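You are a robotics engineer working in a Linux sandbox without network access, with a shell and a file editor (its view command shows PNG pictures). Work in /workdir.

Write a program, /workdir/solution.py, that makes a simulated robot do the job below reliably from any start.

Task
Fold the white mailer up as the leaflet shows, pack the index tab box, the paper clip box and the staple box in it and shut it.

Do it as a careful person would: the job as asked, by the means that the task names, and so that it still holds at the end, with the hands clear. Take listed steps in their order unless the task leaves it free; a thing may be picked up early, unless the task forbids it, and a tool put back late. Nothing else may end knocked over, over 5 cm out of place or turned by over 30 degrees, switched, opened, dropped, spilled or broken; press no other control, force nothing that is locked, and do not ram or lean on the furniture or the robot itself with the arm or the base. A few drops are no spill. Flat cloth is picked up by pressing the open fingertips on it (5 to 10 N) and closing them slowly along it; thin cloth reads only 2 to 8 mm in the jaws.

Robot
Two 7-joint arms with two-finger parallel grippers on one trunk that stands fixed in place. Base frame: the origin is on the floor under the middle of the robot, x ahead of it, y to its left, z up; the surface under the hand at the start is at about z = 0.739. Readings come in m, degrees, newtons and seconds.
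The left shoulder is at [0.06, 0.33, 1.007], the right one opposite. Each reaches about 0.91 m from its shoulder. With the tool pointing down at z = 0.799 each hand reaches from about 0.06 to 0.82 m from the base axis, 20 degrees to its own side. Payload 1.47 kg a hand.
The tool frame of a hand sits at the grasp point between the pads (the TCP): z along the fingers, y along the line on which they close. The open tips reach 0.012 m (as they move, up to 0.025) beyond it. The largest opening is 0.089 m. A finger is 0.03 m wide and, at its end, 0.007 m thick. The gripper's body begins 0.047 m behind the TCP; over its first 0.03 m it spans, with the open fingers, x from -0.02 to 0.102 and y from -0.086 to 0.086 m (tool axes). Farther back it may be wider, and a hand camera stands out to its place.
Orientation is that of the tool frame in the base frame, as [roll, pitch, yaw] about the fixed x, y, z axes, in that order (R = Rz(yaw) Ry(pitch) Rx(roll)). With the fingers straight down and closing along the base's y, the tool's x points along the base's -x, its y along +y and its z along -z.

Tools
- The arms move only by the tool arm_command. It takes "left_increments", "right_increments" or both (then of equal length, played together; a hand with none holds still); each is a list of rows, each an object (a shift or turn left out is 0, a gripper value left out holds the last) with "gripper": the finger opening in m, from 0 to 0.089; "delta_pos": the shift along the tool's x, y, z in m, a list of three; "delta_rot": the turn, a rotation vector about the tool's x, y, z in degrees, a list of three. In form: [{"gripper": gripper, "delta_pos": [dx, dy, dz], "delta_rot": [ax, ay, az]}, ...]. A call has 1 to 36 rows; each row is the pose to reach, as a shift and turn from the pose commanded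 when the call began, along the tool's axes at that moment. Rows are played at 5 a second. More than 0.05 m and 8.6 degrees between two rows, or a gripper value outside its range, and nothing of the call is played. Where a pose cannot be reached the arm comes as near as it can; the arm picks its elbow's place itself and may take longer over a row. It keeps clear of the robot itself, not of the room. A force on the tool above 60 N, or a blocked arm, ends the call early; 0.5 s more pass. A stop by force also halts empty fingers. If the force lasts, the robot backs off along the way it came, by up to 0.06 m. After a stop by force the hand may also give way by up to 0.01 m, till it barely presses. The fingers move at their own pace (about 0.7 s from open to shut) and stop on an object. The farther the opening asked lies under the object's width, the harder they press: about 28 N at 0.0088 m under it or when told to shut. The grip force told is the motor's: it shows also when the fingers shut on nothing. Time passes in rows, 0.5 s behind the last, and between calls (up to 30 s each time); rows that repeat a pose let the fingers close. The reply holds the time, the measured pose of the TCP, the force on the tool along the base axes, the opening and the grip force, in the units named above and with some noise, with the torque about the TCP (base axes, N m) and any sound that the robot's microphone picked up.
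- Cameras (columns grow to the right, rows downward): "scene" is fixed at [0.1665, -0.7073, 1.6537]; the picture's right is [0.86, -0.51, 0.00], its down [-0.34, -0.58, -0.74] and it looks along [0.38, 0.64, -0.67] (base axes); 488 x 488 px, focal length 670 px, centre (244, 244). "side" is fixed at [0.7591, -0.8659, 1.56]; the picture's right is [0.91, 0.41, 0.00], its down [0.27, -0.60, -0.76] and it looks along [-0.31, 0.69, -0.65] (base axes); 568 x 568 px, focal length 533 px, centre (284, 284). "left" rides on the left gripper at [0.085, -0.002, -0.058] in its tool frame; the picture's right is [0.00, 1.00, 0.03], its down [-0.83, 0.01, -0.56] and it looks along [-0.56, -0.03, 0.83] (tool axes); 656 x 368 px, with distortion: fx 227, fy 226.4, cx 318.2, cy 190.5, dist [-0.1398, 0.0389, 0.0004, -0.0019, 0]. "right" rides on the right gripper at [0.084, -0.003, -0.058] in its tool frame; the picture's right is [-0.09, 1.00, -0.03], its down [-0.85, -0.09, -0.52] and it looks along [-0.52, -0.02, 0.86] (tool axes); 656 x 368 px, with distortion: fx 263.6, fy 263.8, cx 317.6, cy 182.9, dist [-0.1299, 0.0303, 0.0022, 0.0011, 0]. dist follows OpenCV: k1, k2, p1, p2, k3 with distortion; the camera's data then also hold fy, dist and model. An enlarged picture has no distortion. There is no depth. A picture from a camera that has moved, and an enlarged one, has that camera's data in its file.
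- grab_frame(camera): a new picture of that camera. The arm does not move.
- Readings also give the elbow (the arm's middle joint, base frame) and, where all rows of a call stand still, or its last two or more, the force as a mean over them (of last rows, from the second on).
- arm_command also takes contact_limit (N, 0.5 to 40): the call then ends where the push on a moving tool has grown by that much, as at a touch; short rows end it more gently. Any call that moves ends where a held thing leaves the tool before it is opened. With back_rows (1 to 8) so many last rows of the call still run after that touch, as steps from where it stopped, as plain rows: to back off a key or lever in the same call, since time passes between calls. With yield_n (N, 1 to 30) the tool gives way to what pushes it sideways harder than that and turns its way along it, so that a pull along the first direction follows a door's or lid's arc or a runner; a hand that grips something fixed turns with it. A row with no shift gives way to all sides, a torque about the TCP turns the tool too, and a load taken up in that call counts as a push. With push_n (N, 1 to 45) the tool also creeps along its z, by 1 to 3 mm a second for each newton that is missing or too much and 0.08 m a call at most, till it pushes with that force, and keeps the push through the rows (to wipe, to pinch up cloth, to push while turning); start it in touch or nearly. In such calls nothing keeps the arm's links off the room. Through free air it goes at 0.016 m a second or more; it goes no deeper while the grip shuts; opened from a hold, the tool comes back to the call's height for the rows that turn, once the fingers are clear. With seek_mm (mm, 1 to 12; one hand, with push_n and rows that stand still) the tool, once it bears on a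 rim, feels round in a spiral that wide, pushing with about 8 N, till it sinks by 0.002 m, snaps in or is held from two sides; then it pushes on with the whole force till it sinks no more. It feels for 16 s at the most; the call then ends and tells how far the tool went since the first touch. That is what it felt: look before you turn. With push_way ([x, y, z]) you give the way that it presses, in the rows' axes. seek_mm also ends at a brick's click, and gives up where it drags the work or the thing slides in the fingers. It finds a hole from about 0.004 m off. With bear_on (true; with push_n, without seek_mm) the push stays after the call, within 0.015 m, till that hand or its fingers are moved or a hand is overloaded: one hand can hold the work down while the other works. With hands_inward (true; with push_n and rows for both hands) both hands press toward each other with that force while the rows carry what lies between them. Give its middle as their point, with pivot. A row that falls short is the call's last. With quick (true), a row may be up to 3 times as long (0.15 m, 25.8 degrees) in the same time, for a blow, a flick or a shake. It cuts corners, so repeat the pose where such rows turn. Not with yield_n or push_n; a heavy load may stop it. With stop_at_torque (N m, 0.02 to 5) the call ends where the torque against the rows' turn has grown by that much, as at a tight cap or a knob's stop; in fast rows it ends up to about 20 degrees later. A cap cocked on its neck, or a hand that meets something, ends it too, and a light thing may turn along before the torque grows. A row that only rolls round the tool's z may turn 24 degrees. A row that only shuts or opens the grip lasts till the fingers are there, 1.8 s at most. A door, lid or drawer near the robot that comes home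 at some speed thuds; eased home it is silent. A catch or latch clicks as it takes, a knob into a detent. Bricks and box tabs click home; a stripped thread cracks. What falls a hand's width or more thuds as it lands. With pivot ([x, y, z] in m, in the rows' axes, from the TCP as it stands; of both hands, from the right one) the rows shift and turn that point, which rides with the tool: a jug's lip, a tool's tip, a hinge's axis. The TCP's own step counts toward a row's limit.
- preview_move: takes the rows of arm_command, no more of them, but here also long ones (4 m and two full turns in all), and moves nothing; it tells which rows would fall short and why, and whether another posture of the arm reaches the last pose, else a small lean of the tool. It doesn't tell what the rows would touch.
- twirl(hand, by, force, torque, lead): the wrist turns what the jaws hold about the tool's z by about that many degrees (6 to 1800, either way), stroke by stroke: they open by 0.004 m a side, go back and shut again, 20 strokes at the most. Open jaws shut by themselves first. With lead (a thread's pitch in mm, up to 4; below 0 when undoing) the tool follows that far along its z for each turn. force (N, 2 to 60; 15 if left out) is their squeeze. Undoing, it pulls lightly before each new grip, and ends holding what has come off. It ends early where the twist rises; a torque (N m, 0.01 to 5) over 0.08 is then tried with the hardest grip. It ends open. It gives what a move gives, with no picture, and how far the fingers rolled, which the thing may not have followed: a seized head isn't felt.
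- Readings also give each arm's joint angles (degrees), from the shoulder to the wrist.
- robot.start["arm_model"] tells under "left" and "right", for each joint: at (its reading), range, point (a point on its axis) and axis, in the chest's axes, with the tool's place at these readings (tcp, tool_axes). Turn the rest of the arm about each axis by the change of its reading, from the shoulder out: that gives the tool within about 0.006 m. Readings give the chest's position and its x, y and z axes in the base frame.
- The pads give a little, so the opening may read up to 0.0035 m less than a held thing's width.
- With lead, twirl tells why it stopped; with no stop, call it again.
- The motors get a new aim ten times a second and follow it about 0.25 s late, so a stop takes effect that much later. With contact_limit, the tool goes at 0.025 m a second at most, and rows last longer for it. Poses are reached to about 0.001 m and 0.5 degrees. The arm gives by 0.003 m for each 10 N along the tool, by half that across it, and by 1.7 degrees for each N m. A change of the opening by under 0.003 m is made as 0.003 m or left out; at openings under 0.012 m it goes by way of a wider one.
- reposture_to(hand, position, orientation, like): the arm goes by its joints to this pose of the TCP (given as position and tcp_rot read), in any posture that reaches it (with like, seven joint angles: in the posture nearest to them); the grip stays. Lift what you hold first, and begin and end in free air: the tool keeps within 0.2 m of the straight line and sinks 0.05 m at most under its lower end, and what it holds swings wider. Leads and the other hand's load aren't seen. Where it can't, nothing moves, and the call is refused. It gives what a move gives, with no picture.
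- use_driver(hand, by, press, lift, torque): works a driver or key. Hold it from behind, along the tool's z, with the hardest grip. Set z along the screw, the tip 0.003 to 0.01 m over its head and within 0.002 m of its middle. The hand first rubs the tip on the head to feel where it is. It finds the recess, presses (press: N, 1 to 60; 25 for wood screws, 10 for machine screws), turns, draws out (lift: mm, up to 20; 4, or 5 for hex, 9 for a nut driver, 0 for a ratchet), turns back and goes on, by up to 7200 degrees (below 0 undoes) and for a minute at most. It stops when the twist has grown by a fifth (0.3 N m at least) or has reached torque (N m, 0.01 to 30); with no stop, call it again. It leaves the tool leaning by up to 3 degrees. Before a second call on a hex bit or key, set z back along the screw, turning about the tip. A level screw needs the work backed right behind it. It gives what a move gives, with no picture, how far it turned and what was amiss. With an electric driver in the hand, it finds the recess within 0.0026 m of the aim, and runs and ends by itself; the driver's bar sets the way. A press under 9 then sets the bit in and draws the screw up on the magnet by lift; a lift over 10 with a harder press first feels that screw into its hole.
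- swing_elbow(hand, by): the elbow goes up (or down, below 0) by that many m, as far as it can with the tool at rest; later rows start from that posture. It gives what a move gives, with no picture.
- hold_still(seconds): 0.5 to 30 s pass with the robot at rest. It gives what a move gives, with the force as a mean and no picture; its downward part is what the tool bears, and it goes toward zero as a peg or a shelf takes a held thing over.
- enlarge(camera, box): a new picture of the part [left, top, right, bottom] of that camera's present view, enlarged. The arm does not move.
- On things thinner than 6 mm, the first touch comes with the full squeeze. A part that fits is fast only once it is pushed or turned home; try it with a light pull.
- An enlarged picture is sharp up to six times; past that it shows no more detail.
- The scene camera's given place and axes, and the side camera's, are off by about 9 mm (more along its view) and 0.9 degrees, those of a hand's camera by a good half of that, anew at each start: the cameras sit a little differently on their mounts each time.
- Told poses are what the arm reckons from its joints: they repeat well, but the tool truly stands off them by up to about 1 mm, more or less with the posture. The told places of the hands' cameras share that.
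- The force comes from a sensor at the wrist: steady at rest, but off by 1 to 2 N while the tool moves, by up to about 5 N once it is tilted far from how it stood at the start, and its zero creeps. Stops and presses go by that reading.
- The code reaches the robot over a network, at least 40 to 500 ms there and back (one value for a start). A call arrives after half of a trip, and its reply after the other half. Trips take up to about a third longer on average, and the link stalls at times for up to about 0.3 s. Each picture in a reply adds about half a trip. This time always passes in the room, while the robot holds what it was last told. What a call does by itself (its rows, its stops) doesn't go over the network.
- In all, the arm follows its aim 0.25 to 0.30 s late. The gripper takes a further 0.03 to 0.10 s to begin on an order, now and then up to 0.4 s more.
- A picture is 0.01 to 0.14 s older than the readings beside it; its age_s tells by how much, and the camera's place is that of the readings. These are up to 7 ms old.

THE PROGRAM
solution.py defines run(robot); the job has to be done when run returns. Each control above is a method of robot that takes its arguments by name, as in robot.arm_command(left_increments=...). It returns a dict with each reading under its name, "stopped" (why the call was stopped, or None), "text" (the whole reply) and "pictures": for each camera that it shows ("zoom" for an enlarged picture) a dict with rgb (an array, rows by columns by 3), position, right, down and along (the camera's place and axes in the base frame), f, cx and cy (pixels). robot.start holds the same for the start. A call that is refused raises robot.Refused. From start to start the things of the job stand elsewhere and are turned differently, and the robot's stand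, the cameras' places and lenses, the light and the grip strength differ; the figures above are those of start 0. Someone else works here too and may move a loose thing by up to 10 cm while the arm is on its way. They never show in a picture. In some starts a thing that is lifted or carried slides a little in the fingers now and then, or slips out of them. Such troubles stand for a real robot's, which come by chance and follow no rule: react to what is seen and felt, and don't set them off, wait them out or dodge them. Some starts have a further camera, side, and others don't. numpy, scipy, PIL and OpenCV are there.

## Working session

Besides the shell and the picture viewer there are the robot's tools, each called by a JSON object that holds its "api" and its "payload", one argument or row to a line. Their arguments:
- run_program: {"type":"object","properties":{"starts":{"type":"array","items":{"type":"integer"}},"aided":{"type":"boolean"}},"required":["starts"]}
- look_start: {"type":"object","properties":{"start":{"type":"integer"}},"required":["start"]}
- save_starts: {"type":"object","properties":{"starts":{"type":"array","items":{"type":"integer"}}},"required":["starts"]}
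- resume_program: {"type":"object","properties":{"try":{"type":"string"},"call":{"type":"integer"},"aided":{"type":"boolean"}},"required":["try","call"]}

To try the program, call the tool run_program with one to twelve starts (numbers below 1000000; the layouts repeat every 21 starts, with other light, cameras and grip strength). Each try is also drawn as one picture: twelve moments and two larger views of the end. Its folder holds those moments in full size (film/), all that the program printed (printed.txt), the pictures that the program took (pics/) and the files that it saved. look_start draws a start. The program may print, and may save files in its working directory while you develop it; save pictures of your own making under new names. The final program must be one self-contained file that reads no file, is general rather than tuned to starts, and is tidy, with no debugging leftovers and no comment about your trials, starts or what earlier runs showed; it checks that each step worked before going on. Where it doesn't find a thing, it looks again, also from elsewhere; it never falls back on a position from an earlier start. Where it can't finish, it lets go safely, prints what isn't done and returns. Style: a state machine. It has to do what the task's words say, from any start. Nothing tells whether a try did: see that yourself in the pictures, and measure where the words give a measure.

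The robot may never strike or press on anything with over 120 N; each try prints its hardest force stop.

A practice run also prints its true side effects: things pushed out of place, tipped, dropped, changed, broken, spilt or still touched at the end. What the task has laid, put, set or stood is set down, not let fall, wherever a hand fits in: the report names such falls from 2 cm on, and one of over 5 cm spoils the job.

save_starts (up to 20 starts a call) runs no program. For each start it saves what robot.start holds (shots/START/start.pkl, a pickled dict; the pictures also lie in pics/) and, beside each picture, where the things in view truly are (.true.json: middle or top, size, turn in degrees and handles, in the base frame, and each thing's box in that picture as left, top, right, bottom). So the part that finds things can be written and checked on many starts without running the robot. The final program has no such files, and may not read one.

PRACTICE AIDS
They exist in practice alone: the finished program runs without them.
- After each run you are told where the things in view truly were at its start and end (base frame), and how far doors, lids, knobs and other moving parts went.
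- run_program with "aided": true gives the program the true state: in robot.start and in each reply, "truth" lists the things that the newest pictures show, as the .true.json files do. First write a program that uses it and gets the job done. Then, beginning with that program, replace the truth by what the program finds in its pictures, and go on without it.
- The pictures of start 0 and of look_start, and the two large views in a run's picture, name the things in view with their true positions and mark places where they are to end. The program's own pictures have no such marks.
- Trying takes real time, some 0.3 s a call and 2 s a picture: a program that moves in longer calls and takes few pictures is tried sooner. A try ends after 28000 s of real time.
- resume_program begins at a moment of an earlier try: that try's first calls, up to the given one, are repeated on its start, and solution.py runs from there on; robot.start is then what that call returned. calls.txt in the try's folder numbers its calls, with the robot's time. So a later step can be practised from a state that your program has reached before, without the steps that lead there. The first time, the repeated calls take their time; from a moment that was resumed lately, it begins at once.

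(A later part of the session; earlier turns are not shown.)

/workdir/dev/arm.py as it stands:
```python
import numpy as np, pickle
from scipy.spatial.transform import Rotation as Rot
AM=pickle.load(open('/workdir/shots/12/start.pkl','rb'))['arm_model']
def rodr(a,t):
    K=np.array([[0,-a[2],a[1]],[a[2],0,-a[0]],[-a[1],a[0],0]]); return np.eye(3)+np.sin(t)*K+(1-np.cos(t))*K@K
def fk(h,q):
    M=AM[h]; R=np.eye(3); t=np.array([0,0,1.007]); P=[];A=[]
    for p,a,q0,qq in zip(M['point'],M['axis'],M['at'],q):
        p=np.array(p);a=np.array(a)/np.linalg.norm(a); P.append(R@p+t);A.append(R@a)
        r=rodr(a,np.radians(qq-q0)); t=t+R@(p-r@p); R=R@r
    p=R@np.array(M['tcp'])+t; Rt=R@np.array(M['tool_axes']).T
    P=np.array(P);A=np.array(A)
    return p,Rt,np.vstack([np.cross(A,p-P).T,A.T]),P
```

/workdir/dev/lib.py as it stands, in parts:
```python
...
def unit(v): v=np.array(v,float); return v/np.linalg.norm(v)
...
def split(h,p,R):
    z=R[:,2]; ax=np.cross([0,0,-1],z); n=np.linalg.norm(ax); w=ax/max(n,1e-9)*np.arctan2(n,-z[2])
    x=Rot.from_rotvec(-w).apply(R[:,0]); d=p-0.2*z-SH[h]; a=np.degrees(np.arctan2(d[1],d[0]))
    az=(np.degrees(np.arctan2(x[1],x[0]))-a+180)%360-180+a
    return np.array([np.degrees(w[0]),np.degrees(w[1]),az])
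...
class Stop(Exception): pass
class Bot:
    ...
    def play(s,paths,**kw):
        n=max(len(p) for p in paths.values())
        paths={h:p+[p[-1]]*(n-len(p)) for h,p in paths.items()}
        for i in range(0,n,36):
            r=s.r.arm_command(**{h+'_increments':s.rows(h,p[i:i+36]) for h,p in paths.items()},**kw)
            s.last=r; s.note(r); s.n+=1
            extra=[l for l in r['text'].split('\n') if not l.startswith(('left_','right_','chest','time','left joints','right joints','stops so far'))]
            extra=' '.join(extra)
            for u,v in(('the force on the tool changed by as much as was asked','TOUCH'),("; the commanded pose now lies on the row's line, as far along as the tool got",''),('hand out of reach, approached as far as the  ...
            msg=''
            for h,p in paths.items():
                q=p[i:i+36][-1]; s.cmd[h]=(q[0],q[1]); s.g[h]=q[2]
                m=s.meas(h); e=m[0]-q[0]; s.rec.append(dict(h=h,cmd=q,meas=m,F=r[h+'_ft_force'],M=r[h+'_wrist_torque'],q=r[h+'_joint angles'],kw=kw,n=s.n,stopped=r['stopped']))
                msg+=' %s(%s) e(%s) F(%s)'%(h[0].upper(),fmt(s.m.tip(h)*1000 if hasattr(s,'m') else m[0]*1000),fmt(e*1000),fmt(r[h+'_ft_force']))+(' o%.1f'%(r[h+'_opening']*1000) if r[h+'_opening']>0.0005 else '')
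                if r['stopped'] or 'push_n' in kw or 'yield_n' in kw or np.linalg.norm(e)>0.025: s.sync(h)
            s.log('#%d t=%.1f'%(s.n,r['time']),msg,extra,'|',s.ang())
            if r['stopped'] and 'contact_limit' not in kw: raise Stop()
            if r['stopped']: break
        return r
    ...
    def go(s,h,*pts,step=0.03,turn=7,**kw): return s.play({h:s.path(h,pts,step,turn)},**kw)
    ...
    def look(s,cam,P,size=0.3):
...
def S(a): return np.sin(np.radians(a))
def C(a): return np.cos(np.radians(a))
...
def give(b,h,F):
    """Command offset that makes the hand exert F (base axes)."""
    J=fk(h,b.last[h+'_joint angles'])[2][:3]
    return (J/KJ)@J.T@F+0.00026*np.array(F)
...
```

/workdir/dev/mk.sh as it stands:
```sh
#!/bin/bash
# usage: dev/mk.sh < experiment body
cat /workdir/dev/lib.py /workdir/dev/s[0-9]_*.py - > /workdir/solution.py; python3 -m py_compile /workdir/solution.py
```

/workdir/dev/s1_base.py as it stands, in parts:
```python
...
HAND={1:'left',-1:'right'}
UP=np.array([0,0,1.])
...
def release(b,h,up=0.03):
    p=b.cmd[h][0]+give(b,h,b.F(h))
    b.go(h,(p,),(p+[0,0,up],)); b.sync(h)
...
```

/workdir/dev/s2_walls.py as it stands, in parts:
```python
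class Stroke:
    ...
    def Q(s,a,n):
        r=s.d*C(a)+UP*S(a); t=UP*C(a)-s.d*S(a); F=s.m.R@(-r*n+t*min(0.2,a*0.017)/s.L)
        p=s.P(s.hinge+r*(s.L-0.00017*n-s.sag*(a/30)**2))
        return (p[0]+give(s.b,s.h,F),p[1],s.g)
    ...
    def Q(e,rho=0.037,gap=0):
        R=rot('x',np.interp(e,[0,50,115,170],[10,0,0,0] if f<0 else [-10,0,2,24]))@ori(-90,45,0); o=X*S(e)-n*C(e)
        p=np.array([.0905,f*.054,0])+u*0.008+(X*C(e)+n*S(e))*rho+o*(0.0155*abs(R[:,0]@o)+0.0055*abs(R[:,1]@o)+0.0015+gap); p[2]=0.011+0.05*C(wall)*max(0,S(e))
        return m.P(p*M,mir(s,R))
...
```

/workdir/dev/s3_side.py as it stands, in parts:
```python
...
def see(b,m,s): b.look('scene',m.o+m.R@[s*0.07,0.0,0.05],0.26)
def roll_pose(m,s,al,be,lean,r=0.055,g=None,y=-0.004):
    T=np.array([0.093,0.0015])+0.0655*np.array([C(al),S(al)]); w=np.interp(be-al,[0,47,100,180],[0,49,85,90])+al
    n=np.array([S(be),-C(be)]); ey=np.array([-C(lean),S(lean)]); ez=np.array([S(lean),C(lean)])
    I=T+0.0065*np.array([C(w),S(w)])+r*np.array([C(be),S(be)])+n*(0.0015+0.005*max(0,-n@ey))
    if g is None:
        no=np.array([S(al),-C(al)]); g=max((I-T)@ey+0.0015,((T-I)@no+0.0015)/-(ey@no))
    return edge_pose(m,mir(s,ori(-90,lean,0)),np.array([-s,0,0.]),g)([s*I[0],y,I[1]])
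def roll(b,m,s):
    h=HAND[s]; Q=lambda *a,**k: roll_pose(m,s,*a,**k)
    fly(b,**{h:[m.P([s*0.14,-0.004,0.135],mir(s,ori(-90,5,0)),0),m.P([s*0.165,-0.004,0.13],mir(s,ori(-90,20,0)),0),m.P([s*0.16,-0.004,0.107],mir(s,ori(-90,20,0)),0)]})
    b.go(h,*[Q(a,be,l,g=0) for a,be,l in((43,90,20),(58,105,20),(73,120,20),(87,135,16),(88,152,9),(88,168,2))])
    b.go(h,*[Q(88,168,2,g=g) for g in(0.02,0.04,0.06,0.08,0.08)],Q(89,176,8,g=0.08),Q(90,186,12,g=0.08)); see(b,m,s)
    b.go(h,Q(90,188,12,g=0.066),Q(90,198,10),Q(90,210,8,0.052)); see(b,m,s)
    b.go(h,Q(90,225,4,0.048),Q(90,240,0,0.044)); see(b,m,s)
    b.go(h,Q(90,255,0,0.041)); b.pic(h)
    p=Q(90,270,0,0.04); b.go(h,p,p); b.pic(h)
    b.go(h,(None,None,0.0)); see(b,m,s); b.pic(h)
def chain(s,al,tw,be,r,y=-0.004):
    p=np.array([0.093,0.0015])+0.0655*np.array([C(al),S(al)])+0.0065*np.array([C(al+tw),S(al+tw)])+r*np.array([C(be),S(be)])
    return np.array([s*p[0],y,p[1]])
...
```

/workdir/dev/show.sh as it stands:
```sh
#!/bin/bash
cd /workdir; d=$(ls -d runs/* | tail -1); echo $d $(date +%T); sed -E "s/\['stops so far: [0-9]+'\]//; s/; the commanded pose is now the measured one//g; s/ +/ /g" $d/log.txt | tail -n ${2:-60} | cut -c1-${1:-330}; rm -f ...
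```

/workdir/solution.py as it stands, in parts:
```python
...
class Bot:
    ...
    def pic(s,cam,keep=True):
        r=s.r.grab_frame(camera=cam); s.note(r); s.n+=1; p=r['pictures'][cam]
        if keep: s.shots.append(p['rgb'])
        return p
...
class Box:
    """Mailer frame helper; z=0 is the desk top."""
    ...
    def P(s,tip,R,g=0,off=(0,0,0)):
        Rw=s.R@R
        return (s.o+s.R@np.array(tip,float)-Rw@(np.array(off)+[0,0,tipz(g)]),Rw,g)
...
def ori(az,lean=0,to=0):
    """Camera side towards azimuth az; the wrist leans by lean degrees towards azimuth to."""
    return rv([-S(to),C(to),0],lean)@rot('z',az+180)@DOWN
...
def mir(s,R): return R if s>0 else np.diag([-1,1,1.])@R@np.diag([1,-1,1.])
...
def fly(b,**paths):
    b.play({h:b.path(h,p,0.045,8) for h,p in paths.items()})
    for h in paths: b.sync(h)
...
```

View /tmp/m.png

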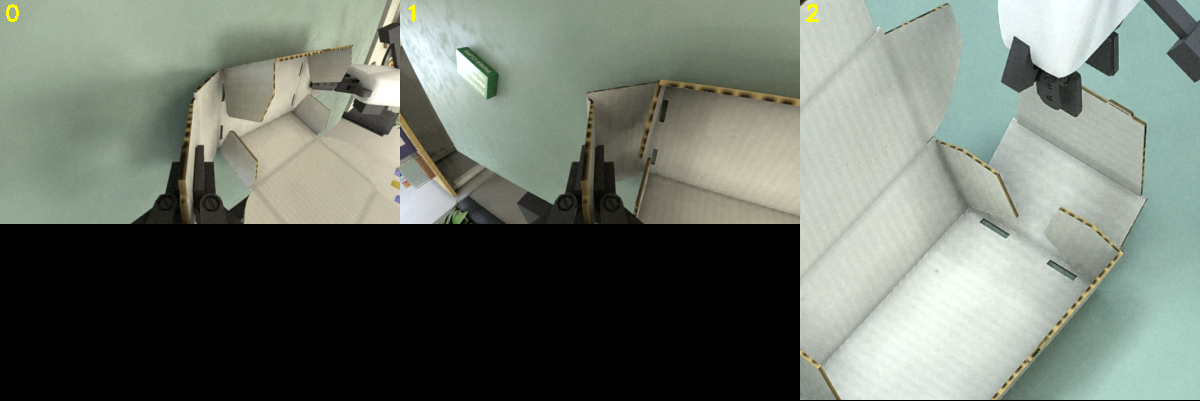

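```bash
cd /workdir && python3 - <<'EOF'
s=open('dev/s3_side.py').read()
s=s.replace("np.interp(be-al,[0,100,180],[10,25,80])","np.interp(be-al,[0,47,100,180],[0,49,85,90])")
s=s.replace("fly(b,**{h:[m.P([s*0.21,-0.004,0.08],mir(s,ori(-90,25,0)),0)]})","fly(b,**{h:[m.P([s*0.14,-0.004,0.135],mir(s,ori(-90,5,0)),0),m.P([s*0.165,-0.004,0.13],mir(s,ori(-90,20,0)),0),m.P([s*0.16,-0.004,0.107],mir(s,ori(-90,20,0)),0)]})")
s=s.replace("((35,55,25),(48,78,25),(62,98,25),(76,118,22),(87,135,16),(88,152,9),(88,168,2))","((43,90,20),(58,105,20),(73,120,20),(87,135,16),(88,152,9),(88,168,2))")
open('dev/s3_side.py','w').write(s)
EOF
dev/mk.sh <<'EOF'
def ex(b):
    b.pic('scene',False); m=Box(b); b.g['left']=0.03
    roll(b,m,1)
EOF
```

```text
(no output)
```

{"api": "resume_program", "payload": {
  "try": "036_start16",
  "call": 78,
  "aided": true
}}

```text
start 16: the program ran to its end; ended at 173 s after 16 calls; force stops 0; side effects: starter box right front ear is still touched; starter box right back ear is still touched; starter box left side is still touched; picture: runs/037_start16/film.png
truly, at the start (base frame, m): white mailer middle [0.547, 0.064, 0.747], turned 75.0 degrees; index tab box middle [0.861, -0.062, 0.754], turned -39.0 degrees; white mailer inside top [0.543, 0.065, 0.749], turned 75.0 degrees; paper clip box middle [0.587, 0.354, 0.754], turned 56.0 degrees; staple box middle [0.793, -0.363, 0.754], turned -168.0 degrees; white mailer right outer wall middle [0.58, 0.185, 0.747], turned to -0.0 degrees (shut 90.0, open 0.0); white mailer right wall top middle [0.59, 0.22, 0.747], turned to 0.0 degrees (shut 90.0, open 0.0); white mailer right back ear middle [0.495, 0.196, 0.747], turned to 0.0 degrees (shut 90.0, open 0.0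); white mailer right inner wall middle [0.599, 0.254, 0.747], turned to 0.0 degrees (shut 90.0, open 0.0); white mailer right front ear middle [0.659, 0.151, 0.747], turned to -0.0 degrees (shut 90.0, open 0.0); white mailer right lid wing middle [0.409, 0.211, 0.747], turned to 0.0 degrees (shut 90.0, open 0.0); white mailer back wall middle [0.463, 0.087, 0.747], turned to -0.0 degrees (shut 90.0, open 0.0); white mailer front wall middle [0.63, 0.041, 0.747], turned to 0.0 degrees (shut 90.0, open 0.0); white mailer left inner wall middle [0.495, -0.126, 0.747], turned to 0.0 degrees (shut 90.0, open 0.0); white mailer lid middle [0.381, 0.109, 0.747], turned to -0.0 degrees (shut 90.0, open 0.0); white mailer left wall top middle [0.504, -0.092, 0.747], turned to 0.0 degrees (shut 90.0, open 0.0)
truly, at the end (base frame, m): white mailer middle [0.537, 0.0, 0.747], turned 88.0 degrees; index tab box middle [0.861, -0.062, 0.754], turned -39.0 degrees; white mailer inside top [0.533, 0.0, 0.749], turned 88.0 degrees; paper clip box middle [0.587, 0.354, 0.754], turned 56.0 degrees; staple box middle [0.793, -0.363, 0.754], turned -168.0 degrees; white mailer left wall top middle [0.532, -0.162, 0.747], turned to 0.7 degrees (shut 90.0, open 0.0); white mailer left outer wall middle [0.533, -0.126, 0.747], turned to -0.0 degrees (shut 90.0, open 0.0); white mailer right front ear middle [0.581, 0.088, 0.784], turned to 90.3 degrees (shut 90.0, open 0.0); white mailer right outer wall middle [0.541, 0.121, 0.765], turned to 31.6 degrees (shut 90.0, open 0.0); white mailer left inner wall middle [0.53, -0.197, 0.748], turned to -0.0 degrees (shut 90.0, open 0.0); white mailer right back ear middle [0.496, 0.091, 0.785], turned to 90.3 degrees (shut 90.0, open 0.0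); white mailer right wall top middle [0.542, 0.149, 0.785], turned to 46.4 degrees (shut 90.0, open 0.0); white mailer right inner wall middle [0.542, 0.156, 0.819], turned to 0.1 degrees (shut 90.0, open 0.0); white mailer left front ear middle [0.575, -0.095, 0.784], turned to 82.4 degrees (shut 90.0, open 0.0); white mailer left back ear middle [0.49, -0.089, 0.785], turned to 88.5 degrees (shut 90.0, open 0.0); white mailer front wall middle [0.601, -0.002, 0.778], turned to 71.4 degrees (shut 90.0, open 0.0)
truly, parts that move: white mailer right outer wall turns from 90 (shut) to 0 (open) degrees: -0 at the start, -0 to 78.5 on the way, 31.6 at the end; white mailer right wall top turns from 90 (shut) to 0 (open) degrees: 0 at the start, 0 to 97.7 on the way, 46.4 at the end; white mailer right back ear turns from 90 (shut) to 0 (open) degrees: 0 at the start, 0 to 90.4 on the way, 90.3 at the end; white mailer right inner wall turns from 90 (shut) to 0 (open) degrees: 0 at the start, -28.5 to 46.6 on the way, 0.1 at the end; white mailer right front ear turns from 90 (shut) to 0 (open) degrees: -0 at the start, -0 to 90.4 on the way, 90.3 at the end; white mailer right lid wing turns from 90 (shut) to 0 (open) degrees: 0 at the start, 0 to 1.5 on the way, 1.4 at the end; white mailer back wall turns from 90 (shut) to 0 (open) degrees: -0 at the start, -0 to 67.6 on the way, 67.6 at the end; white mailer front wall turns from 90 (shut) to 0 (open) degrees: 0 at the start, 0 to 71.5 on the way, 71.4 at the end
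```

```bash
cd /workdir && dev/show.sh 200 30
```

```text
runs/037_start16 18:03:25
#2 t=159.6 L(160.5 -3.7 107.4) e(-0.3 0.5 0.4) F(0.1 0.3 -0.2) | lbe=88 lfe=82 rbe=90 rfe=85 riw=-2 row=38 rwt=49
#3 t=163.1 L(34.8 -3.9 82.4) e(-0.2 -1.0 -0.6) F(0.2 0.2 -0.1) | bw=68 fw=71 l=6 riw=1
#4 t=165.3 L(71.2 -3.2 54.8) e(-0.8 0.4 -0.5) F(0.3 0.4 0.0) o80.1 | row=32 rwt=46
 pic 0 
#6 t=166.9 L(67.3 -3.4 38.3) e(-0.6 -0.3 -0.6) F(0.1 0.2 0.1) o54.1 | rfe=89
 pic 1 
#8 t=168.3 L(78.1 -4.0 29.2) e(-0.0 -0.7 -0.6) F(0.1 0.2 0.0) o31.3 | 
 pic 2 
#10 t=170.0 L(83.5 -3.5 26.7) e(-0.5 -0.9 -1.1) F(0.1 0.0 -0.1) o20.1 | 
#12 t=171.3 L(89.5 -4.4 26.4) e(0.4 -0.3 -0.6) F(0.0 0.2 -0.1) o10.0 | 
#14 t=172.8 L(89.5 -4.0 26.7) e(-0.0 -0.3 -0.6) F(-0.2 0.1 0.0) o3.2 | 
 pic 5 
```

View /tmp/m.png

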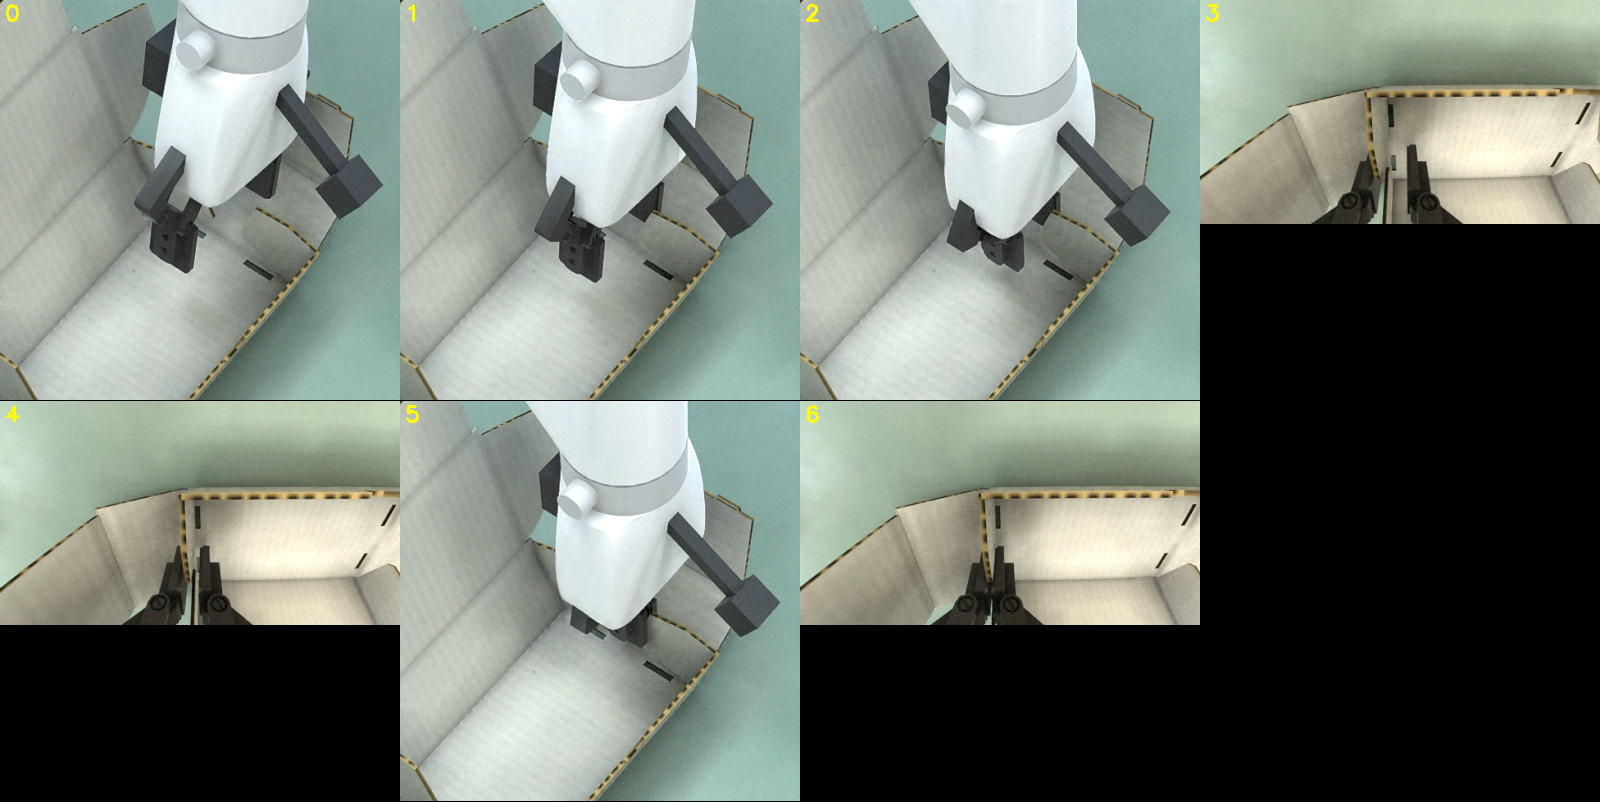

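```bash
cd /workdir && python3 - <<'EOF'
s=open('dev/s3_side.py').read()
i=s.index("def roll(b"); j=s.index("def chain")
s=s[:i]+'''def roll(b,m,s):
    h=HAND[s]; Q=lambda *a,**k: roll_pose(m,s,*a,**k)
    p,R,g=Q(90,160,40,0.042); o=m.R@[s,0,0]
    fly(b,**{h:[(p+o*0.13+UP*0.09,R,g),(p+o*0.13+UP*0.02,R,g),(p+o*0.125,R,g)]})
    b.go(h,(p,R,g),step=0.02); see(b,m,s)
    b.go(h,Q(90,180,25,0.045),Q(90,198,12,0.048),Q(90,210,8,0.048)); see(b,m,s)
    b.go(h,Q(90,225,4,0.046)); b.pic(h); b.go(h,Q(90,240,0,0.044)); see(b,m,s)
    b.go(h,Q(90,255,0,0.041)); b.pic(h)
    p=Q(90,270,0,0.04); b.go(h,p,p); b.pic(h)
    b.go(h,(None,None,0.0)); see(b,m,s); b.pic(h)
'''+s[j:]
open('dev/s3_side.py','w').write(s)
EOF
dev/mk.sh <<'EOF'
def ex(b):
    b.pic('scene',False); m=Box(b); b.g['left']=0.03
    roll(b,m,1)
EOF
```

```text
(no output)
```

{"api": "resume_program", "payload": {
  "try": "036_start16",
  "call": 78,
  "aided": true
}}

```text
start 16: the program ran to its end; ended at 173 s after 17 calls; force stops 0; side effects: starter box right side is still touched; starter box right inner is still touched; starter box left side is still touched; picture: runs/038_start16/film.png
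truly, at the start (base frame, m): white mailer middle [0.547, 0.064, 0.747], turned 75.0 degrees; index tab box middle [0.861, -0.062, 0.754], turned -39.0 degrees; white mailer inside top [0.543, 0.065, 0.749], turned 75.0 degrees; paper clip box middle [0.587, 0.354, 0.754], turned 56.0 degrees; staple box middle [0.793, -0.363, 0.754], turned -168.0 degrees; white mailer right outer wall middle [0.58, 0.185, 0.747], turned to -0.0 degrees (shut 90.0, open 0.0); white mailer right wall top middle [0.59, 0.22, 0.747], turned to 0.0 degrees (shut 90.0, open 0.0); white mailer right back ear middle [0.495, 0.196, 0.747], turned to 0.0 degrees (shut 90.0, open 0.0); white mailer right inner wall middle [0.599, 0.254, 0.747], turned to 0.0 degrees (shut 90.0, open 0.0); white mailer right front ear middle [0.659, 0.151, 0.747], turned to -0.0 degrees (shut 90.0, open 0.0); white mailer right lid wing middle [0.409, 0.211, 0.747], turned to 0.0 degrees (shut 90.0, open 0.0); white mailer back wall middle [0.463, 0.087, 0.747], turned to -0.0 degrees (shut 90.0, open 0.0); white mailer front wall middle [0.63, 0.041, 0.747], turned to 0.0 degrees (shut 90.0, open 0.0); white mailer left inner wall middle [0.495, -0.126, 0.747], turned to 0.0 degrees (shut 90.0, open 0.0); white mailer lid middle [0.381, 0.109, 0.747], turned to -0.0 degrees (shut 90.0, open 0.0); white mailer left wall top middle [0.504, -0.092, 0.747], turned to 0.0 degrees (shut 90.0, open 0.0)
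truly, at the end (base frame, m): white mailer middle [0.537, 0.0, 0.747], turned 88.0 degrees; index tab box middle [0.861, -0.062, 0.754], turned -39.0 degrees; white mailer inside top [0.533, 0.0, 0.749], turned 88.0 degrees; paper clip box middle [0.587, 0.354, 0.754], turned 56.0 degrees; staple box middle [0.793, -0.363, 0.754], turned -168.0 degrees; white mailer right wall top middle [0.54, 0.091, 0.815], turned to 39.3 degrees (shut 90.0, open 0.0); white mailer right inner wall middle [0.539, 0.074, 0.79], turned to 112.2 degrees (shut 90.0, open 0.0); white mailer left wall top middle [0.531, -0.162, 0.747], turned to 0.7 degrees (shut 90.0, open 0.0); white mailer right outer wall middle [0.54, 0.093, 0.78], turned to 89.4 degrees (shut 90.0, open 0.0); white mailer left outer wall middle [0.533, -0.126, 0.747], turned to -0.1 degrees (shut 90.0, open 0.0); white mailer right front ear middle [0.581, 0.088, 0.784], turned to 89.2 degrees (shut 90.0, open 0.0); white mailer left inner wall middle [0.53, -0.197, 0.748], turned to -0.0 degrees (shut 90.0, open 0.0); white mailer right back ear middle [0.496, 0.091, 0.785], turned to 89.3 degrees (shut 90.0, open 0.0); white mailer left front ear middle [0.575, -0.095, 0.784], turned to 82.4 degrees (shut 90.0, open 0.0); white mailer left back ear middle [0.49, -0.089, 0.785], turned to 88.5 degrees (shut 90.0, open 0.0); white mailer front wall middle [0.601, -0.002, 0.778], turned to 71.5 degrees (shut 90.0, open 0.0)
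truly, parts that move: white mailer right outer wall turns from 90 (shut) to 0 (open) degrees: -0 at the start, -0 to 94 on the way, 89.4 at the end; white mailer right wall top turns from 90 (shut) to 0 (open) degrees: 0 at the start, 0 to 65 on the way, 39.3 at the end; white mailer right back ear turns from 90 (shut) to 0 (open) degrees: 0 at the start, 0 to 104.4 on the way, 89.3 at the end; white mailer right inner wall turns from 90 (shut) to 0 (open) degrees: 0 at the start, -2.4 to 112.2 on the way, 112.2 at the end; white mailer right front ear turns from 90 (shut) to 0 (open) degrees: -0 at the start, -0 to 106.8 on the way, 89.2 at the end; white mailer right lid wing turns from 90 (shut) to 0 (open) degrees: 0 at the start, 0 to 1.4 on the way, 1.4 at the end; white mailer back wall turns from 90 (shut) to 0 (open) degrees: -0 at the start, -0 to -0 on the way, -0 at the end; white mailer front wall turns from 90 (shut) to 0 (open) degrees: 0 at the start, 0 to 72 on the way, 71.5 at the end
```

```bash
cd /workdir && dev/show.sh 200 30
```

```text
runs/038_start16 18:06:24
#2 t=160.4 L(196.6 -3.6 66.1) e(-0.4 0.3 0.0) F(0.1 0.3 0.0) o60.0 | lbe=88 lfe=82 rbe=90 rfe=85 riw=-2 row=38 rwt=49
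#3 t=162.5 L(71.6 -4.7 66.4) e(0.7 0.2 0.3) F(-1.2 2.9 1.7) o60.4 | rbe=93 rfe=94 riw=6 row=88 rwt=65
 pic 0 
#5 t=164.7 L(68.4 -5.2 43.2) e(1.1 -0.8 2.0) F(-0.6 0.9 3.8) o50.8 | fw=72 rbe=104 rfe=107 riw=59 row=94 rwt=58
 pic 1 
#7 t=166.4 L(72.3 -5.2 38.3) e(1.2 -1.4 3.8) F(-0.5 -0.1 5.1) o42.3 | rbe=100 rfe=102 riw=80 rwt=52
#9 t=168.1 L(77.4 -5.2 35.3) e(1.1 -1.5 5.4) F(-3.5 1.3 10.1) o32.8 | rbe=96 rfe=96 riw=96 row=92 rwt=48
 pic 3 
#11 t=170.0 L(81.3 -5.2 34.9) e(1.0 -3.2 6.8) F(-3.8 -0.5 12.2) o28.1 | rbe=89 rfe=89 riw=106 row=89 rwt=44
#13 t=171.3 L(81.7 -5.2 34.9) e(0.8 -8.0 7.9) F(-3.9 -6.6 12.4) o26.9 | riw=111 rwt=41
#15 t=172.6 L(81.8 -5.4 35.1) e(1.0 -7.9 8.1) F(-3.3 -6.8 11.5) o26.4 | 
 pic 6 
```

View /tmp/m.png

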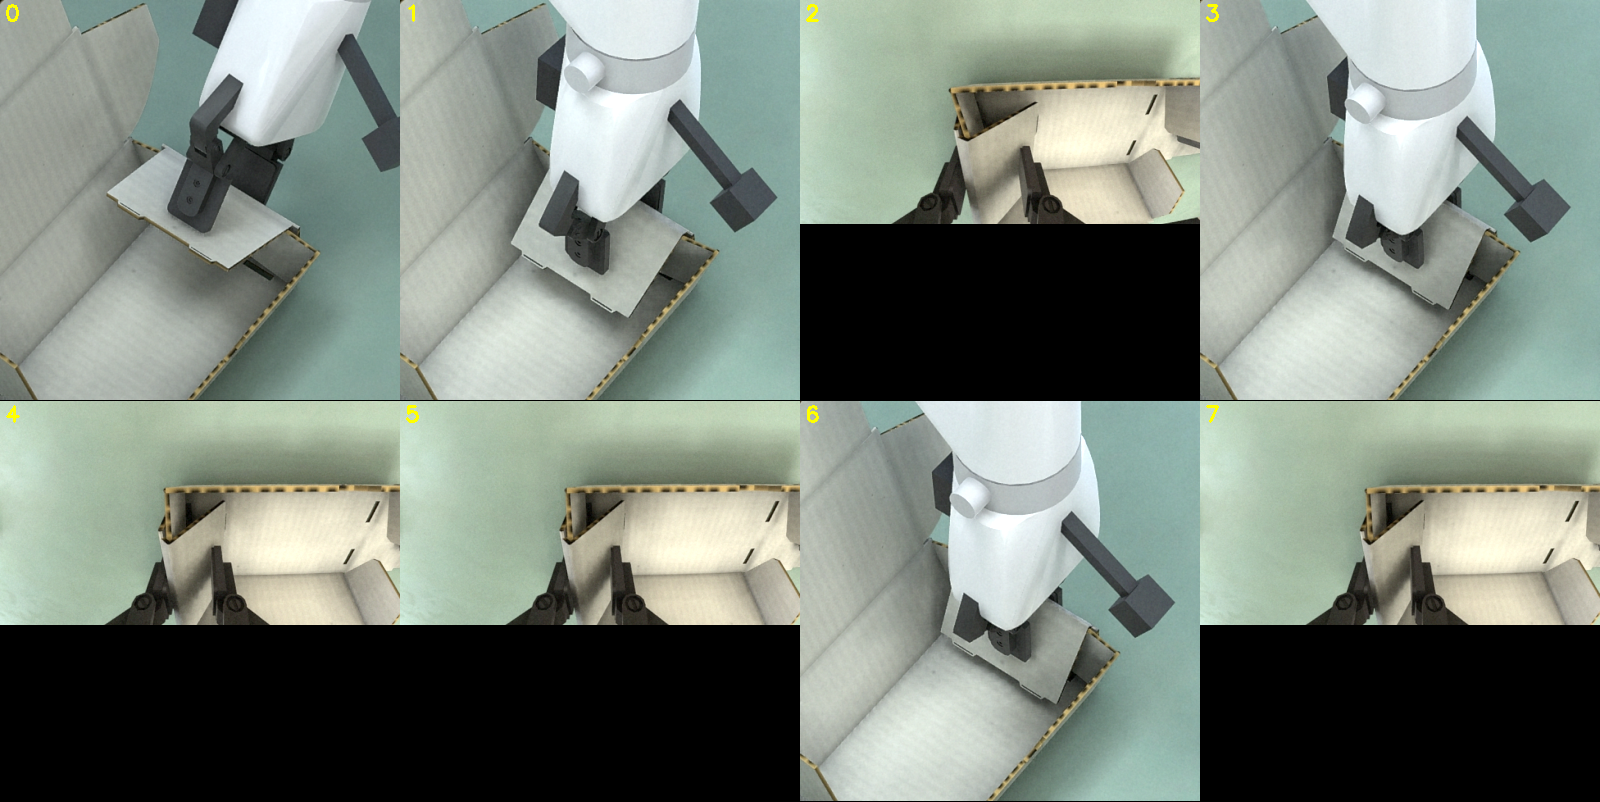

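```bash
cd /workdir && cat >> dev/s3_side.py <<'EOF'
def draw_walls(b,m,s,lean=72,N=12):
    h=HAND[s]; R=mir(s,ori(180,lean,0))
    def Q(th,dz=0,dx=0):
        y=0.054+0.053*C(th)-0.0405*S(th); z=0.0015+0.053*S(th)+0.0405*C(th)
        return m.P([s*(0.092+dx),0,z+dz],R,2*(y-0.005),(-0.0155,0,-0.018))
    fly(b,**{h:[m.P([s*0.17,0,0.07],mir(s,ori(-90,45,0))),Q(68,0.03,0.05),Q(68,0.012)]})
    b.go(h,Q(68,0.001),Q(68,-0.002)); b.pic(h)
    b.go(h,*[Q(t,-0.002) for t in(72,76,80)]); b.pic(h)
    b.go(h,*[Q(t,-0.002) for t in(84,88,91)]); b.pic(h)
    w=b.cmd[h][1].T@unit(give(b,h,[0,0,-1]))
    b.play({h:[(*b.cmd[h],b.g[h])]*4},push_n=N,push_way=w.tolist(),bear_on=True)
EOF
dev/mk.sh <<'EOF'
def ex(b):
    b.pic('scene',False); m=Box(b); b.g['left']=0.03
    release(b,'right'); draw_walls(b,m,-1); b.look('side',m.o+[0,0,0.05],0.45)
    roll(b,m,1)
EOF
```

```text
(no output)
```

{"api": "resume_program", "payload": {
  "try": "036_start16",
  "call": 78,
  "aided": true
}}

```text
start 16: the program ran to its end; ended at 180 s after 20 calls; force stops 0; side effects: starter box flap is still touched; starter box left back ear is still touched; starter box right inner is still touched; starter box left front ear is still touched; picture: runs/039_start16/film.png
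truly, at the start (base frame, m): white mailer middle [0.547, 0.064, 0.747], turned 75.0 degrees; index tab box middle [0.861, -0.062, 0.754], turned -39.0 degrees; white mailer inside top [0.543, 0.065, 0.749], turned 75.0 degrees; paper clip box middle [0.587, 0.354, 0.754], turned 56.0 degrees; staple box middle [0.793, -0.363, 0.754], turned -168.0 degrees; white mailer right outer wall middle [0.58, 0.185, 0.747], turned to -0.0 degrees (shut 90.0, open 0.0); white mailer right wall top middle [0.59, 0.22, 0.747], turned to 0.0 degrees (shut 90.0, open 0.0); white mailer right back ear middle [0.495, 0.196, 0.747], turned to 0.0 degrees (shut 90.0, open 0.0); white mailer right inner wall middle [0.599, 0.254, 0.747], turned to 0.0 degrees (shut 90.0, open 0.0); white mailer right front ear middle [0.659, 0.151, 0.747], turned to -0.0 degrees (shut 90.0, open 0.0); white mailer right lid wing middle [0.409, 0.211, 0.747], turned to 0.0 degrees (shut 90.0, open 0.0); white mailer back wall middle [0.463, 0.087, 0.747], turned to -0.0 degrees (shut 90.0, open 0.0); white mailer front wall middle [0.63, 0.041, 0.747], turned to 0.0 degrees (shut 90.0, open 0.0); white mailer left inner wall middle [0.495, -0.126, 0.747], turned to 0.0 degrees (shut 90.0, open 0.0); white mailer lid middle [0.381, 0.109, 0.747], turned to -0.0 degrees (shut 90.0, open 0.0); white mailer left wall top middle [0.504, -0.092, 0.747], turned to 0.0 degrees (shut 90.0, open 0.0)
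truly, at the end (base frame, m): white mailer middle [0.537, 0.0, 0.747], turned 88.0 degrees; index tab box middle [0.861, -0.062, 0.754], turned -39.0 degrees; white mailer inside top [0.533, 0.0, 0.749], turned 88.0 degrees; paper clip box middle [0.587, 0.354, 0.754], turned 56.0 degrees; staple box middle [0.793, -0.363, 0.754], turned -168.0 degrees; white mailer right wall top middle [0.54, 0.089, 0.813], turned to 69.9 degrees (shut 90.0, open 0.0); white mailer right inner wall middle [0.539, 0.062, 0.793], turned to 61.8 degrees (shut 90.0, open 0.0); white mailer right outer wall middle [0.54, 0.093, 0.78], turned to 90.3 degrees (shut 90.0, open 0.0); white mailer right front ear middle [0.577, 0.086, 0.782], turned to 95.4 degrees (shut 90.0, open 0.0); white mailer right back ear middle [0.508, 0.091, 0.78], turned to 90.0 degrees (shut 90.0, open 0.0); white mailer left back ear middle [0.502, -0.091, 0.78], turned to 85.0 degrees (shut 90.0, open 0.0); white mailer left front ear middle [0.571, -0.096, 0.782], turned to 79.4 degrees (shut 90.0, open 0.0); white mailer left outer wall middle [0.533, -0.126, 0.747], turned to 0.0 degrees (shut 90.0, open 0.0); white mailer left lid wing middle [0.478, -0.104, 0.864], turned to 0.0 degrees (shut 90.0, open 0.0); white mailer right lid wing middle [0.486, 0.107, 0.864], turned to 1.4 degrees (shut 90.0, open 0.0); white mailer left wall top middle [0.531, -0.162, 0.747], turned to 0.7 degrees (shut 90.0, open 0.0)
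truly, parts that move: white mailer right outer wall turns from 90 (shut) to 0 (open) degrees: -0 at the start, -0 to 90.4 on the way, 90.3 at the end; white mailer right wall top turns from 90 (shut) to 0 (open) degrees: 0 at the start, 0 to 72.1 on the way, 69.9 at the end; white mailer right back ear turns from 90 (shut) to 0 (open) degrees: 0 at the start, 0 to 90.4 on the way, 90 at the end; white mailer right inner wall turns from 90 (shut) to 0 (open) degrees: 0 at the start, -2.4 to 62.6 on the way, 61.8 at the end; white mailer right front ear turns from 90 (shut) to 0 (open) degrees: -0 at the start, -0 to 96.4 on the way, 95.4 at the end; white mailer right lid wing turns from 90 (shut) to 0 (open) degrees: 0 at the start, 0 to 1.4 on the way, 1.4 at the end; white mailer back wall turns from 90 (shut) to 0 (open) degrees: -0 at the start, -0 to 86.4 on the way, 86.4 at the end; white mailer front wall turns from 90 (shut) to 0 (open) degrees: 0 at the start, 0 to 78.1 on the way, 78.1 at the end
```

```bash
cd /workdir && dev/show.sh 200 30
```

```text
runs/039_start16 18:08:21
#2 t=159.4 R(-137.4 1.4 34.7) e(-4.7 -1.8 -15.5) F(-0.5 1.3 -0.4) | lbe=88 lfe=82 rbe=90 rfe=85 riw=-2 rwt=49
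#3 t=164.1 R(-70.1 0.4 88.3) e(-0.5 -0.1 1.4) F(-0.7 1.7 0.3) o62.1 | bw=68 fw=71 l=6
#4 t=165.2 R(-70.0 -0.5 73.8) e(0.6 -0.0 0.9) F(-0.2 2.0 2.6) o62.1 | 
#6 t=166.7 R(-70.4 -0.4 68.8) e(0.4 -0.4 0.8) F(-0.9 2.0 4.2) o36.0 | bw=80
#8 t=168.2 R(-70.1 -1.2 62.1) e(1.3 -0.0 1.1) F(0.4 1.6 3.7) o14.5 | bw=86 fw=77 lbe=86 lfe=81
#10 t=170.1 R(-70.9 -0.6 61.3) e(0.7 -0.8 0.3) F(-1.9 1.0 12.8) o13.6 | 
 pic 3 
#13 t=173.1 L(196.9 -4.0 66.2) e(-0.0 0.6 0.1) F(0.2 0.3 0.2) o60.0 | row=38
#14 t=175.1 L(70.9 -4.5 66.1) e(0.4 -0.5 0.0) F(0.2 1.8 1.2) o60.4 | rfe=92 riw=5 row=89 rwt=65
 pic 4 
#16 t=177.3 L(69.5 -4.5 42.2) e(0.5 0.1 1.0) F(0.0 1.0 3.0) o50.8 | rfe=96 riw=47 rwt=72
 pic 5 
#18 t=179.2 L(73.5 -4.6 37.0) e(0.5 -0.2 2.6) F(0.6 0.7 1.9) o42.0 stopped in row 1 (left hand): the held thing left the tool | riw=63 rwt=70
 pic 6 
 pic 7 
```

View /tmp/m.png

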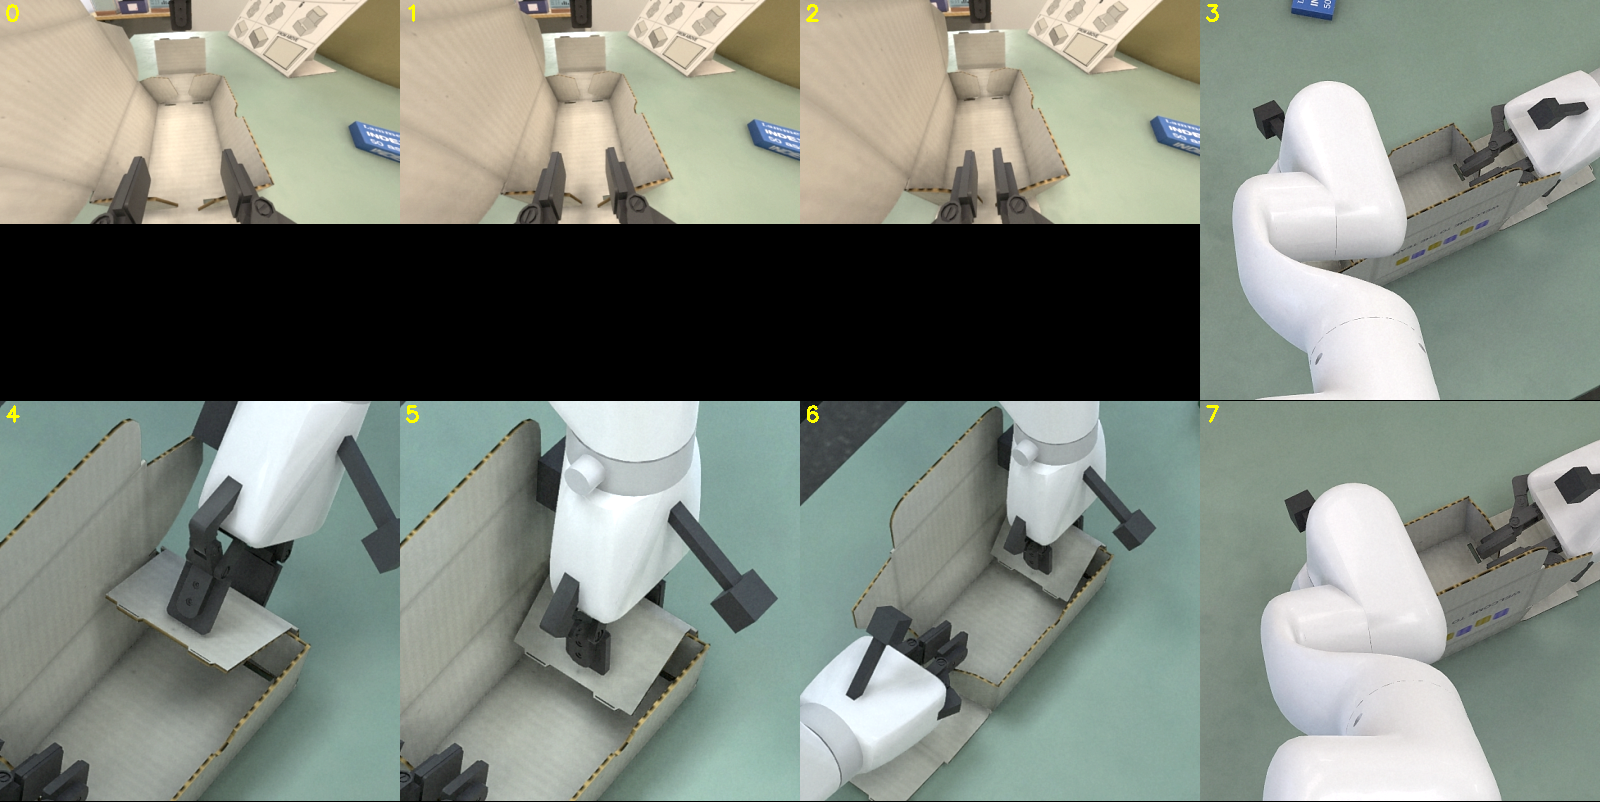

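```bash
cd /workdir && python3 - <<'EOF'
s=open('dev/s3_side.py').read()
i=s.index("def draw_walls")
s=s[:i]+'''def draw_walls(b,m,s,lean=86,N=16):
    h=HAND[s]; R=mir(s,ori(180,lean,0))
    def Q(g,dz=0,dx=0,f=0):
        z=0.0015+np.sqrt(0.0667**2-(0.054-g/2-0.0055)**2)
        p=m.P([s*(0.092+dx),0,z+dz],R,g,(-0.0155,0,-0.016))
        return (p[0]+give(b,h,[0,0,-f]),p[1],g)
    fly(b,**{h:[m.P([s*0.17,0,0.07],mir(s,ori(-90,45,0))),Q(0.078,0.03,0.05),Q(0.078,0.012)]})
    b.go(h,Q(0.078,0.001),Q(0.078,f=N/2),Q(0.078,f=N)); b.pic(h)
    b.go(h,*[Q(g,f=N) for g in(0.072,0.066,0.06,0.054,0.048)]); b.pic(h)
    b.go(h,*[Q(g,f=N) for g in(0.044,0.04,0.036,0.032,0.028,0.024)]); b.pic(h)
'''
open('dev/s3_side.py','w').write(s)
s=open('dev/lib.py').read()
s=s.replace("""        for i in range(0,n,36):
            r=s.r""","""        i=0
        while i<n:
            r=s.r""").replace("""            if r['stopped'] and 'contact_limit' not in kw: raise Stop()
""","""            if r['stopped'] and 'left the tool' in r['text']:
                i+=int(r['text'].split('stopped in row ')[1].split()[0].strip(':'))-1; continue
            i+=36
            if r['stopped'] and 'contact_limit' not in kw: raise Stop()
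""")
open('dev/lib.py','w').write(s)
EOF
dev/mk.sh <<'EOF'
def ex(b):
    b.pic('scene',False); m=Box(b); b.g['left']=0.03
    release(b,'right'); draw_walls(b,m,-1)
    roll(b,m,1)
EOF
```

```text
(no output)
```

{"api": "resume_program", "payload": {
  "try": "036_start16",
  "call": 78,
  "aided": true
}}

```text
start 16: the program ran to its end; ended at 201 s after 25 calls; force stops 0; side effects: starter box left front ear is still touched; starter box right dust is still touched; starter box left back ear is still touched; starter box right inner is still touched; starter box left dust is still touched; picture: runs/040_start16/film.png
truly, at the start (base frame, m): white mailer middle [0.547, 0.064, 0.747], turned 75.0 degrees; index tab box middle [0.861, -0.062, 0.754], turned -39.0 degrees; white mailer inside top [0.543, 0.065, 0.749], turned 75.0 degrees; paper clip box middle [0.587, 0.354, 0.754], turned 56.0 degrees; staple box middle [0.793, -0.363, 0.754], turned -168.0 degrees; white mailer right outer wall middle [0.58, 0.185, 0.747], turned to -0.0 degrees (shut 90.0, open 0.0); white mailer right wall top middle [0.59, 0.22, 0.747], turned to 0.0 degrees (shut 90.0, open 0.0); white mailer right back ear middle [0.495, 0.196, 0.747], turned to 0.0 degrees (shut 90.0, open 0.0); white mailer right inner wall middle [0.599, 0.254, 0.747], turned to 0.0 degrees (shut 90.0, open 0.0); white mailer right front ear middle [0.659, 0.151, 0.747], turned to -0.0 degrees (shut 90.0, open 0.0); white mailer right lid wing middle [0.409, 0.211, 0.747], turned to 0.0 degrees (shut 90.0, open 0.0); white mailer back wall middle [0.463, 0.087, 0.747], turned to -0.0 degrees (shut 90.0, open 0.0); white mailer front wall middle [0.63, 0.041, 0.747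], turned to 0.0 degrees (shut 90.0, open 0.0); white mailer left inner wall middle [0.495, -0.126, 0.747], turned to 0.0 degrees (shut 90.0, open 0.0); white mailer lid middle [0.381, 0.109, 0.747], turned to -0.0 degrees (shut 90.0, open 0.0); white mailer left wall top middle [0.504, -0.092, 0.747], turned to 0.0 degrees (shut 90.0, open 0.0)
truly, at the end (base frame, m): white mailer middle [0.537, -0.051, 0.749], turned 87.0 degrees; index tab box middle [0.861, -0.062, 0.754], turned -39.0 degrees; white mailer inside top [0.533, -0.051, 0.75], turned 87.0 degrees; paper clip box middle [0.587, 0.354, 0.754], turned 56.0 degrees; staple box middle [0.793, -0.363, 0.754], turned -168.0 degrees; white mailer right inner wall middle [0.545, 0.098, 0.806], turned to -3.5 degrees (shut 90.0, open 0.0); white mailer right wall top middle [0.545, 0.103, 0.771], turned to 83.5 degrees (shut 90.0, open 0.0); white mailer left front ear middle [0.569, -0.125, 0.781], turned to 135.3 degrees (shut 90.0, open 0.0); white mailer left back ear middle [0.497, -0.122, 0.781], turned to 131.7 degrees (shut 90.0, open 0.0); white mailer right outer wall middle [0.543, 0.073, 0.758], turned to 19.5 degrees (shut 90.0, open 0.0); white mailer right front ear middle [0.571, 0.039, 0.777], turned to 87.9 degrees (shut 90.0, open 0.0); white mailer right back ear middle [0.512, 0.041, 0.778], turned to 89.4 degrees (shut 90.0, open 0.0); white mailer right lid wing middle [0.496, 0.06, 0.864], turned to 1.4 degrees (shut 90.0, open 0.0); white mailer front wall middle [0.589, -0.053, 0.781], turned to 92.3 degrees (shut 90.0, open 0.0); white mailer back wall middle [0.483, -0.047, 0.782], turned to 91.2 degrees (shut 90.0, open 0.0); white mailer left lid wing middle [0.484, -0.152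, 0.868], turned to -1.2 degrees (shut 90.0, open 0.0)
truly, parts that move: white mailer right outer wall turns from 90 (shut) to 0 (open) degrees: -0 at the start, -0 to 38.7 on the way, 19.5 at the end; white mailer right wall top turns from 90 (shut) to 0 (open) degrees: 0 at the start, 0 to 91.5 on the way, 83.5 at the end; white mailer right back ear turns from 90 (shut) to 0 (open) degrees: 0 at the start, 0 to 89.5 on the way, 89.4 at the end; white mailer right inner wall turns from 90 (shut) to 0 (open) degrees: 0 at the start, -11.9 to 0.4 on the way, -3.5 at the end; white mailer right front ear turns from 90 (shut) to 0 (open) degrees: -0 at the start, -0 to 87.9 on the way, 87.9 at the end; white mailer right lid wing turns from 90 (shut) to 0 (open) degrees: 0 at the start, 0 to 3.8 on the way, 1.4 at the end; white mailer back wall turns from 90 (shut) to 0 (open) degrees: -0 at the start, -0 to 92.5 on the way, 91.2 at the end; white mailer front wall turns from 90 (shut) to 0 (open) degrees: 0 at the start, 0 to 92.6 on the way, 92.3 at the end
```

```bash
cd /workdir && dev/show.sh 200 30
```

```text
runs/040_start16 18:10:14
#2 t=159.4 R(-137.4 1.4 34.7) e(-4.7 -1.8 -15.5) F(-0.5 1.3 -0.4) | lbe=88 lfe=82 rbe=90 rfe=85 riw=-2 rwt=49
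#3 t=164.3 R(-75.8 -0.0 95.0) e(-0.0 -1.0 1.1) F(-0.9 2.1 0.9) o77.5 | bw=68 fw=71 l=6
#4 t=165.6 R(-74.7 -0.0 79.5) e(1.7 1.8 6.2) F(0.0 1.1 14.5) o77.2 | 
#6 t=167.6 R(-74.8 0.1 75.0) e(1.6 1.9 5.6) F(0.4 3.0 12.3) o46.7 | bw=83 fw=85
#8 t=179.3 R(-74.8 0.3 69.1) e(1.5 2.0 6.0) F(-0.4 2.6 13.0) o23.1 | bw=92 fw=90
#10 t=182.0 L(196.9 -4.0 66.0) e(0.1 0.5 0.0) F(0.2 0.2 0.2) o60.0 | row=32
#11 t=184.7 L(84.0 -8.1 67.6) e(4.2 11.6 0.5) F(1.2 14.2 2.1) o66.5 | fw=93 lbe=124 lfe=123 llw=-2 rfe=88 riw=-12 rlw=4 row=39 rwt=67
 pic 3 
#13 t=187.4 L(76.0 -6.7 46.3) e(2.8 6.1 3.7) F(-0.4 10.4 6.3) o59.2 | lbe=130 lfe=134 rlw=2 row=28 rwt=92
 pic 4 
#15 t=189.1 L(78.7 -6.7 43.8) e(2.9 4.9 7.3) F(-3.5 11.1 13.1) o55.9 | riw=-3 row=25 rwt=86
#17 t=190.9 L(84.4 -6.8 41.1) e(3.2 5.9 9.5) F(-6.9 14.1 18.9) o48.8 | riw=0 row=21 rwt=83
 pic 6 
#19 t=192.2 L(86.5 -6.9 41.0) e(3.1 2.2 11.3) F(-4.6 8.8 19.2) o46.4 | 
#21 t=194.1 L(90.0 -7.1 40.4) e(3.3 0.1 12.2) F(-4.6 6.2 20.5) o42.0 | riw=-2
#23 t=200.0 L(90.2 -7.5 40.4) e(3.7 0.3 12.2) F(-1.9 5.6 20.2) o42.0 | row=20
 pic 9 
```

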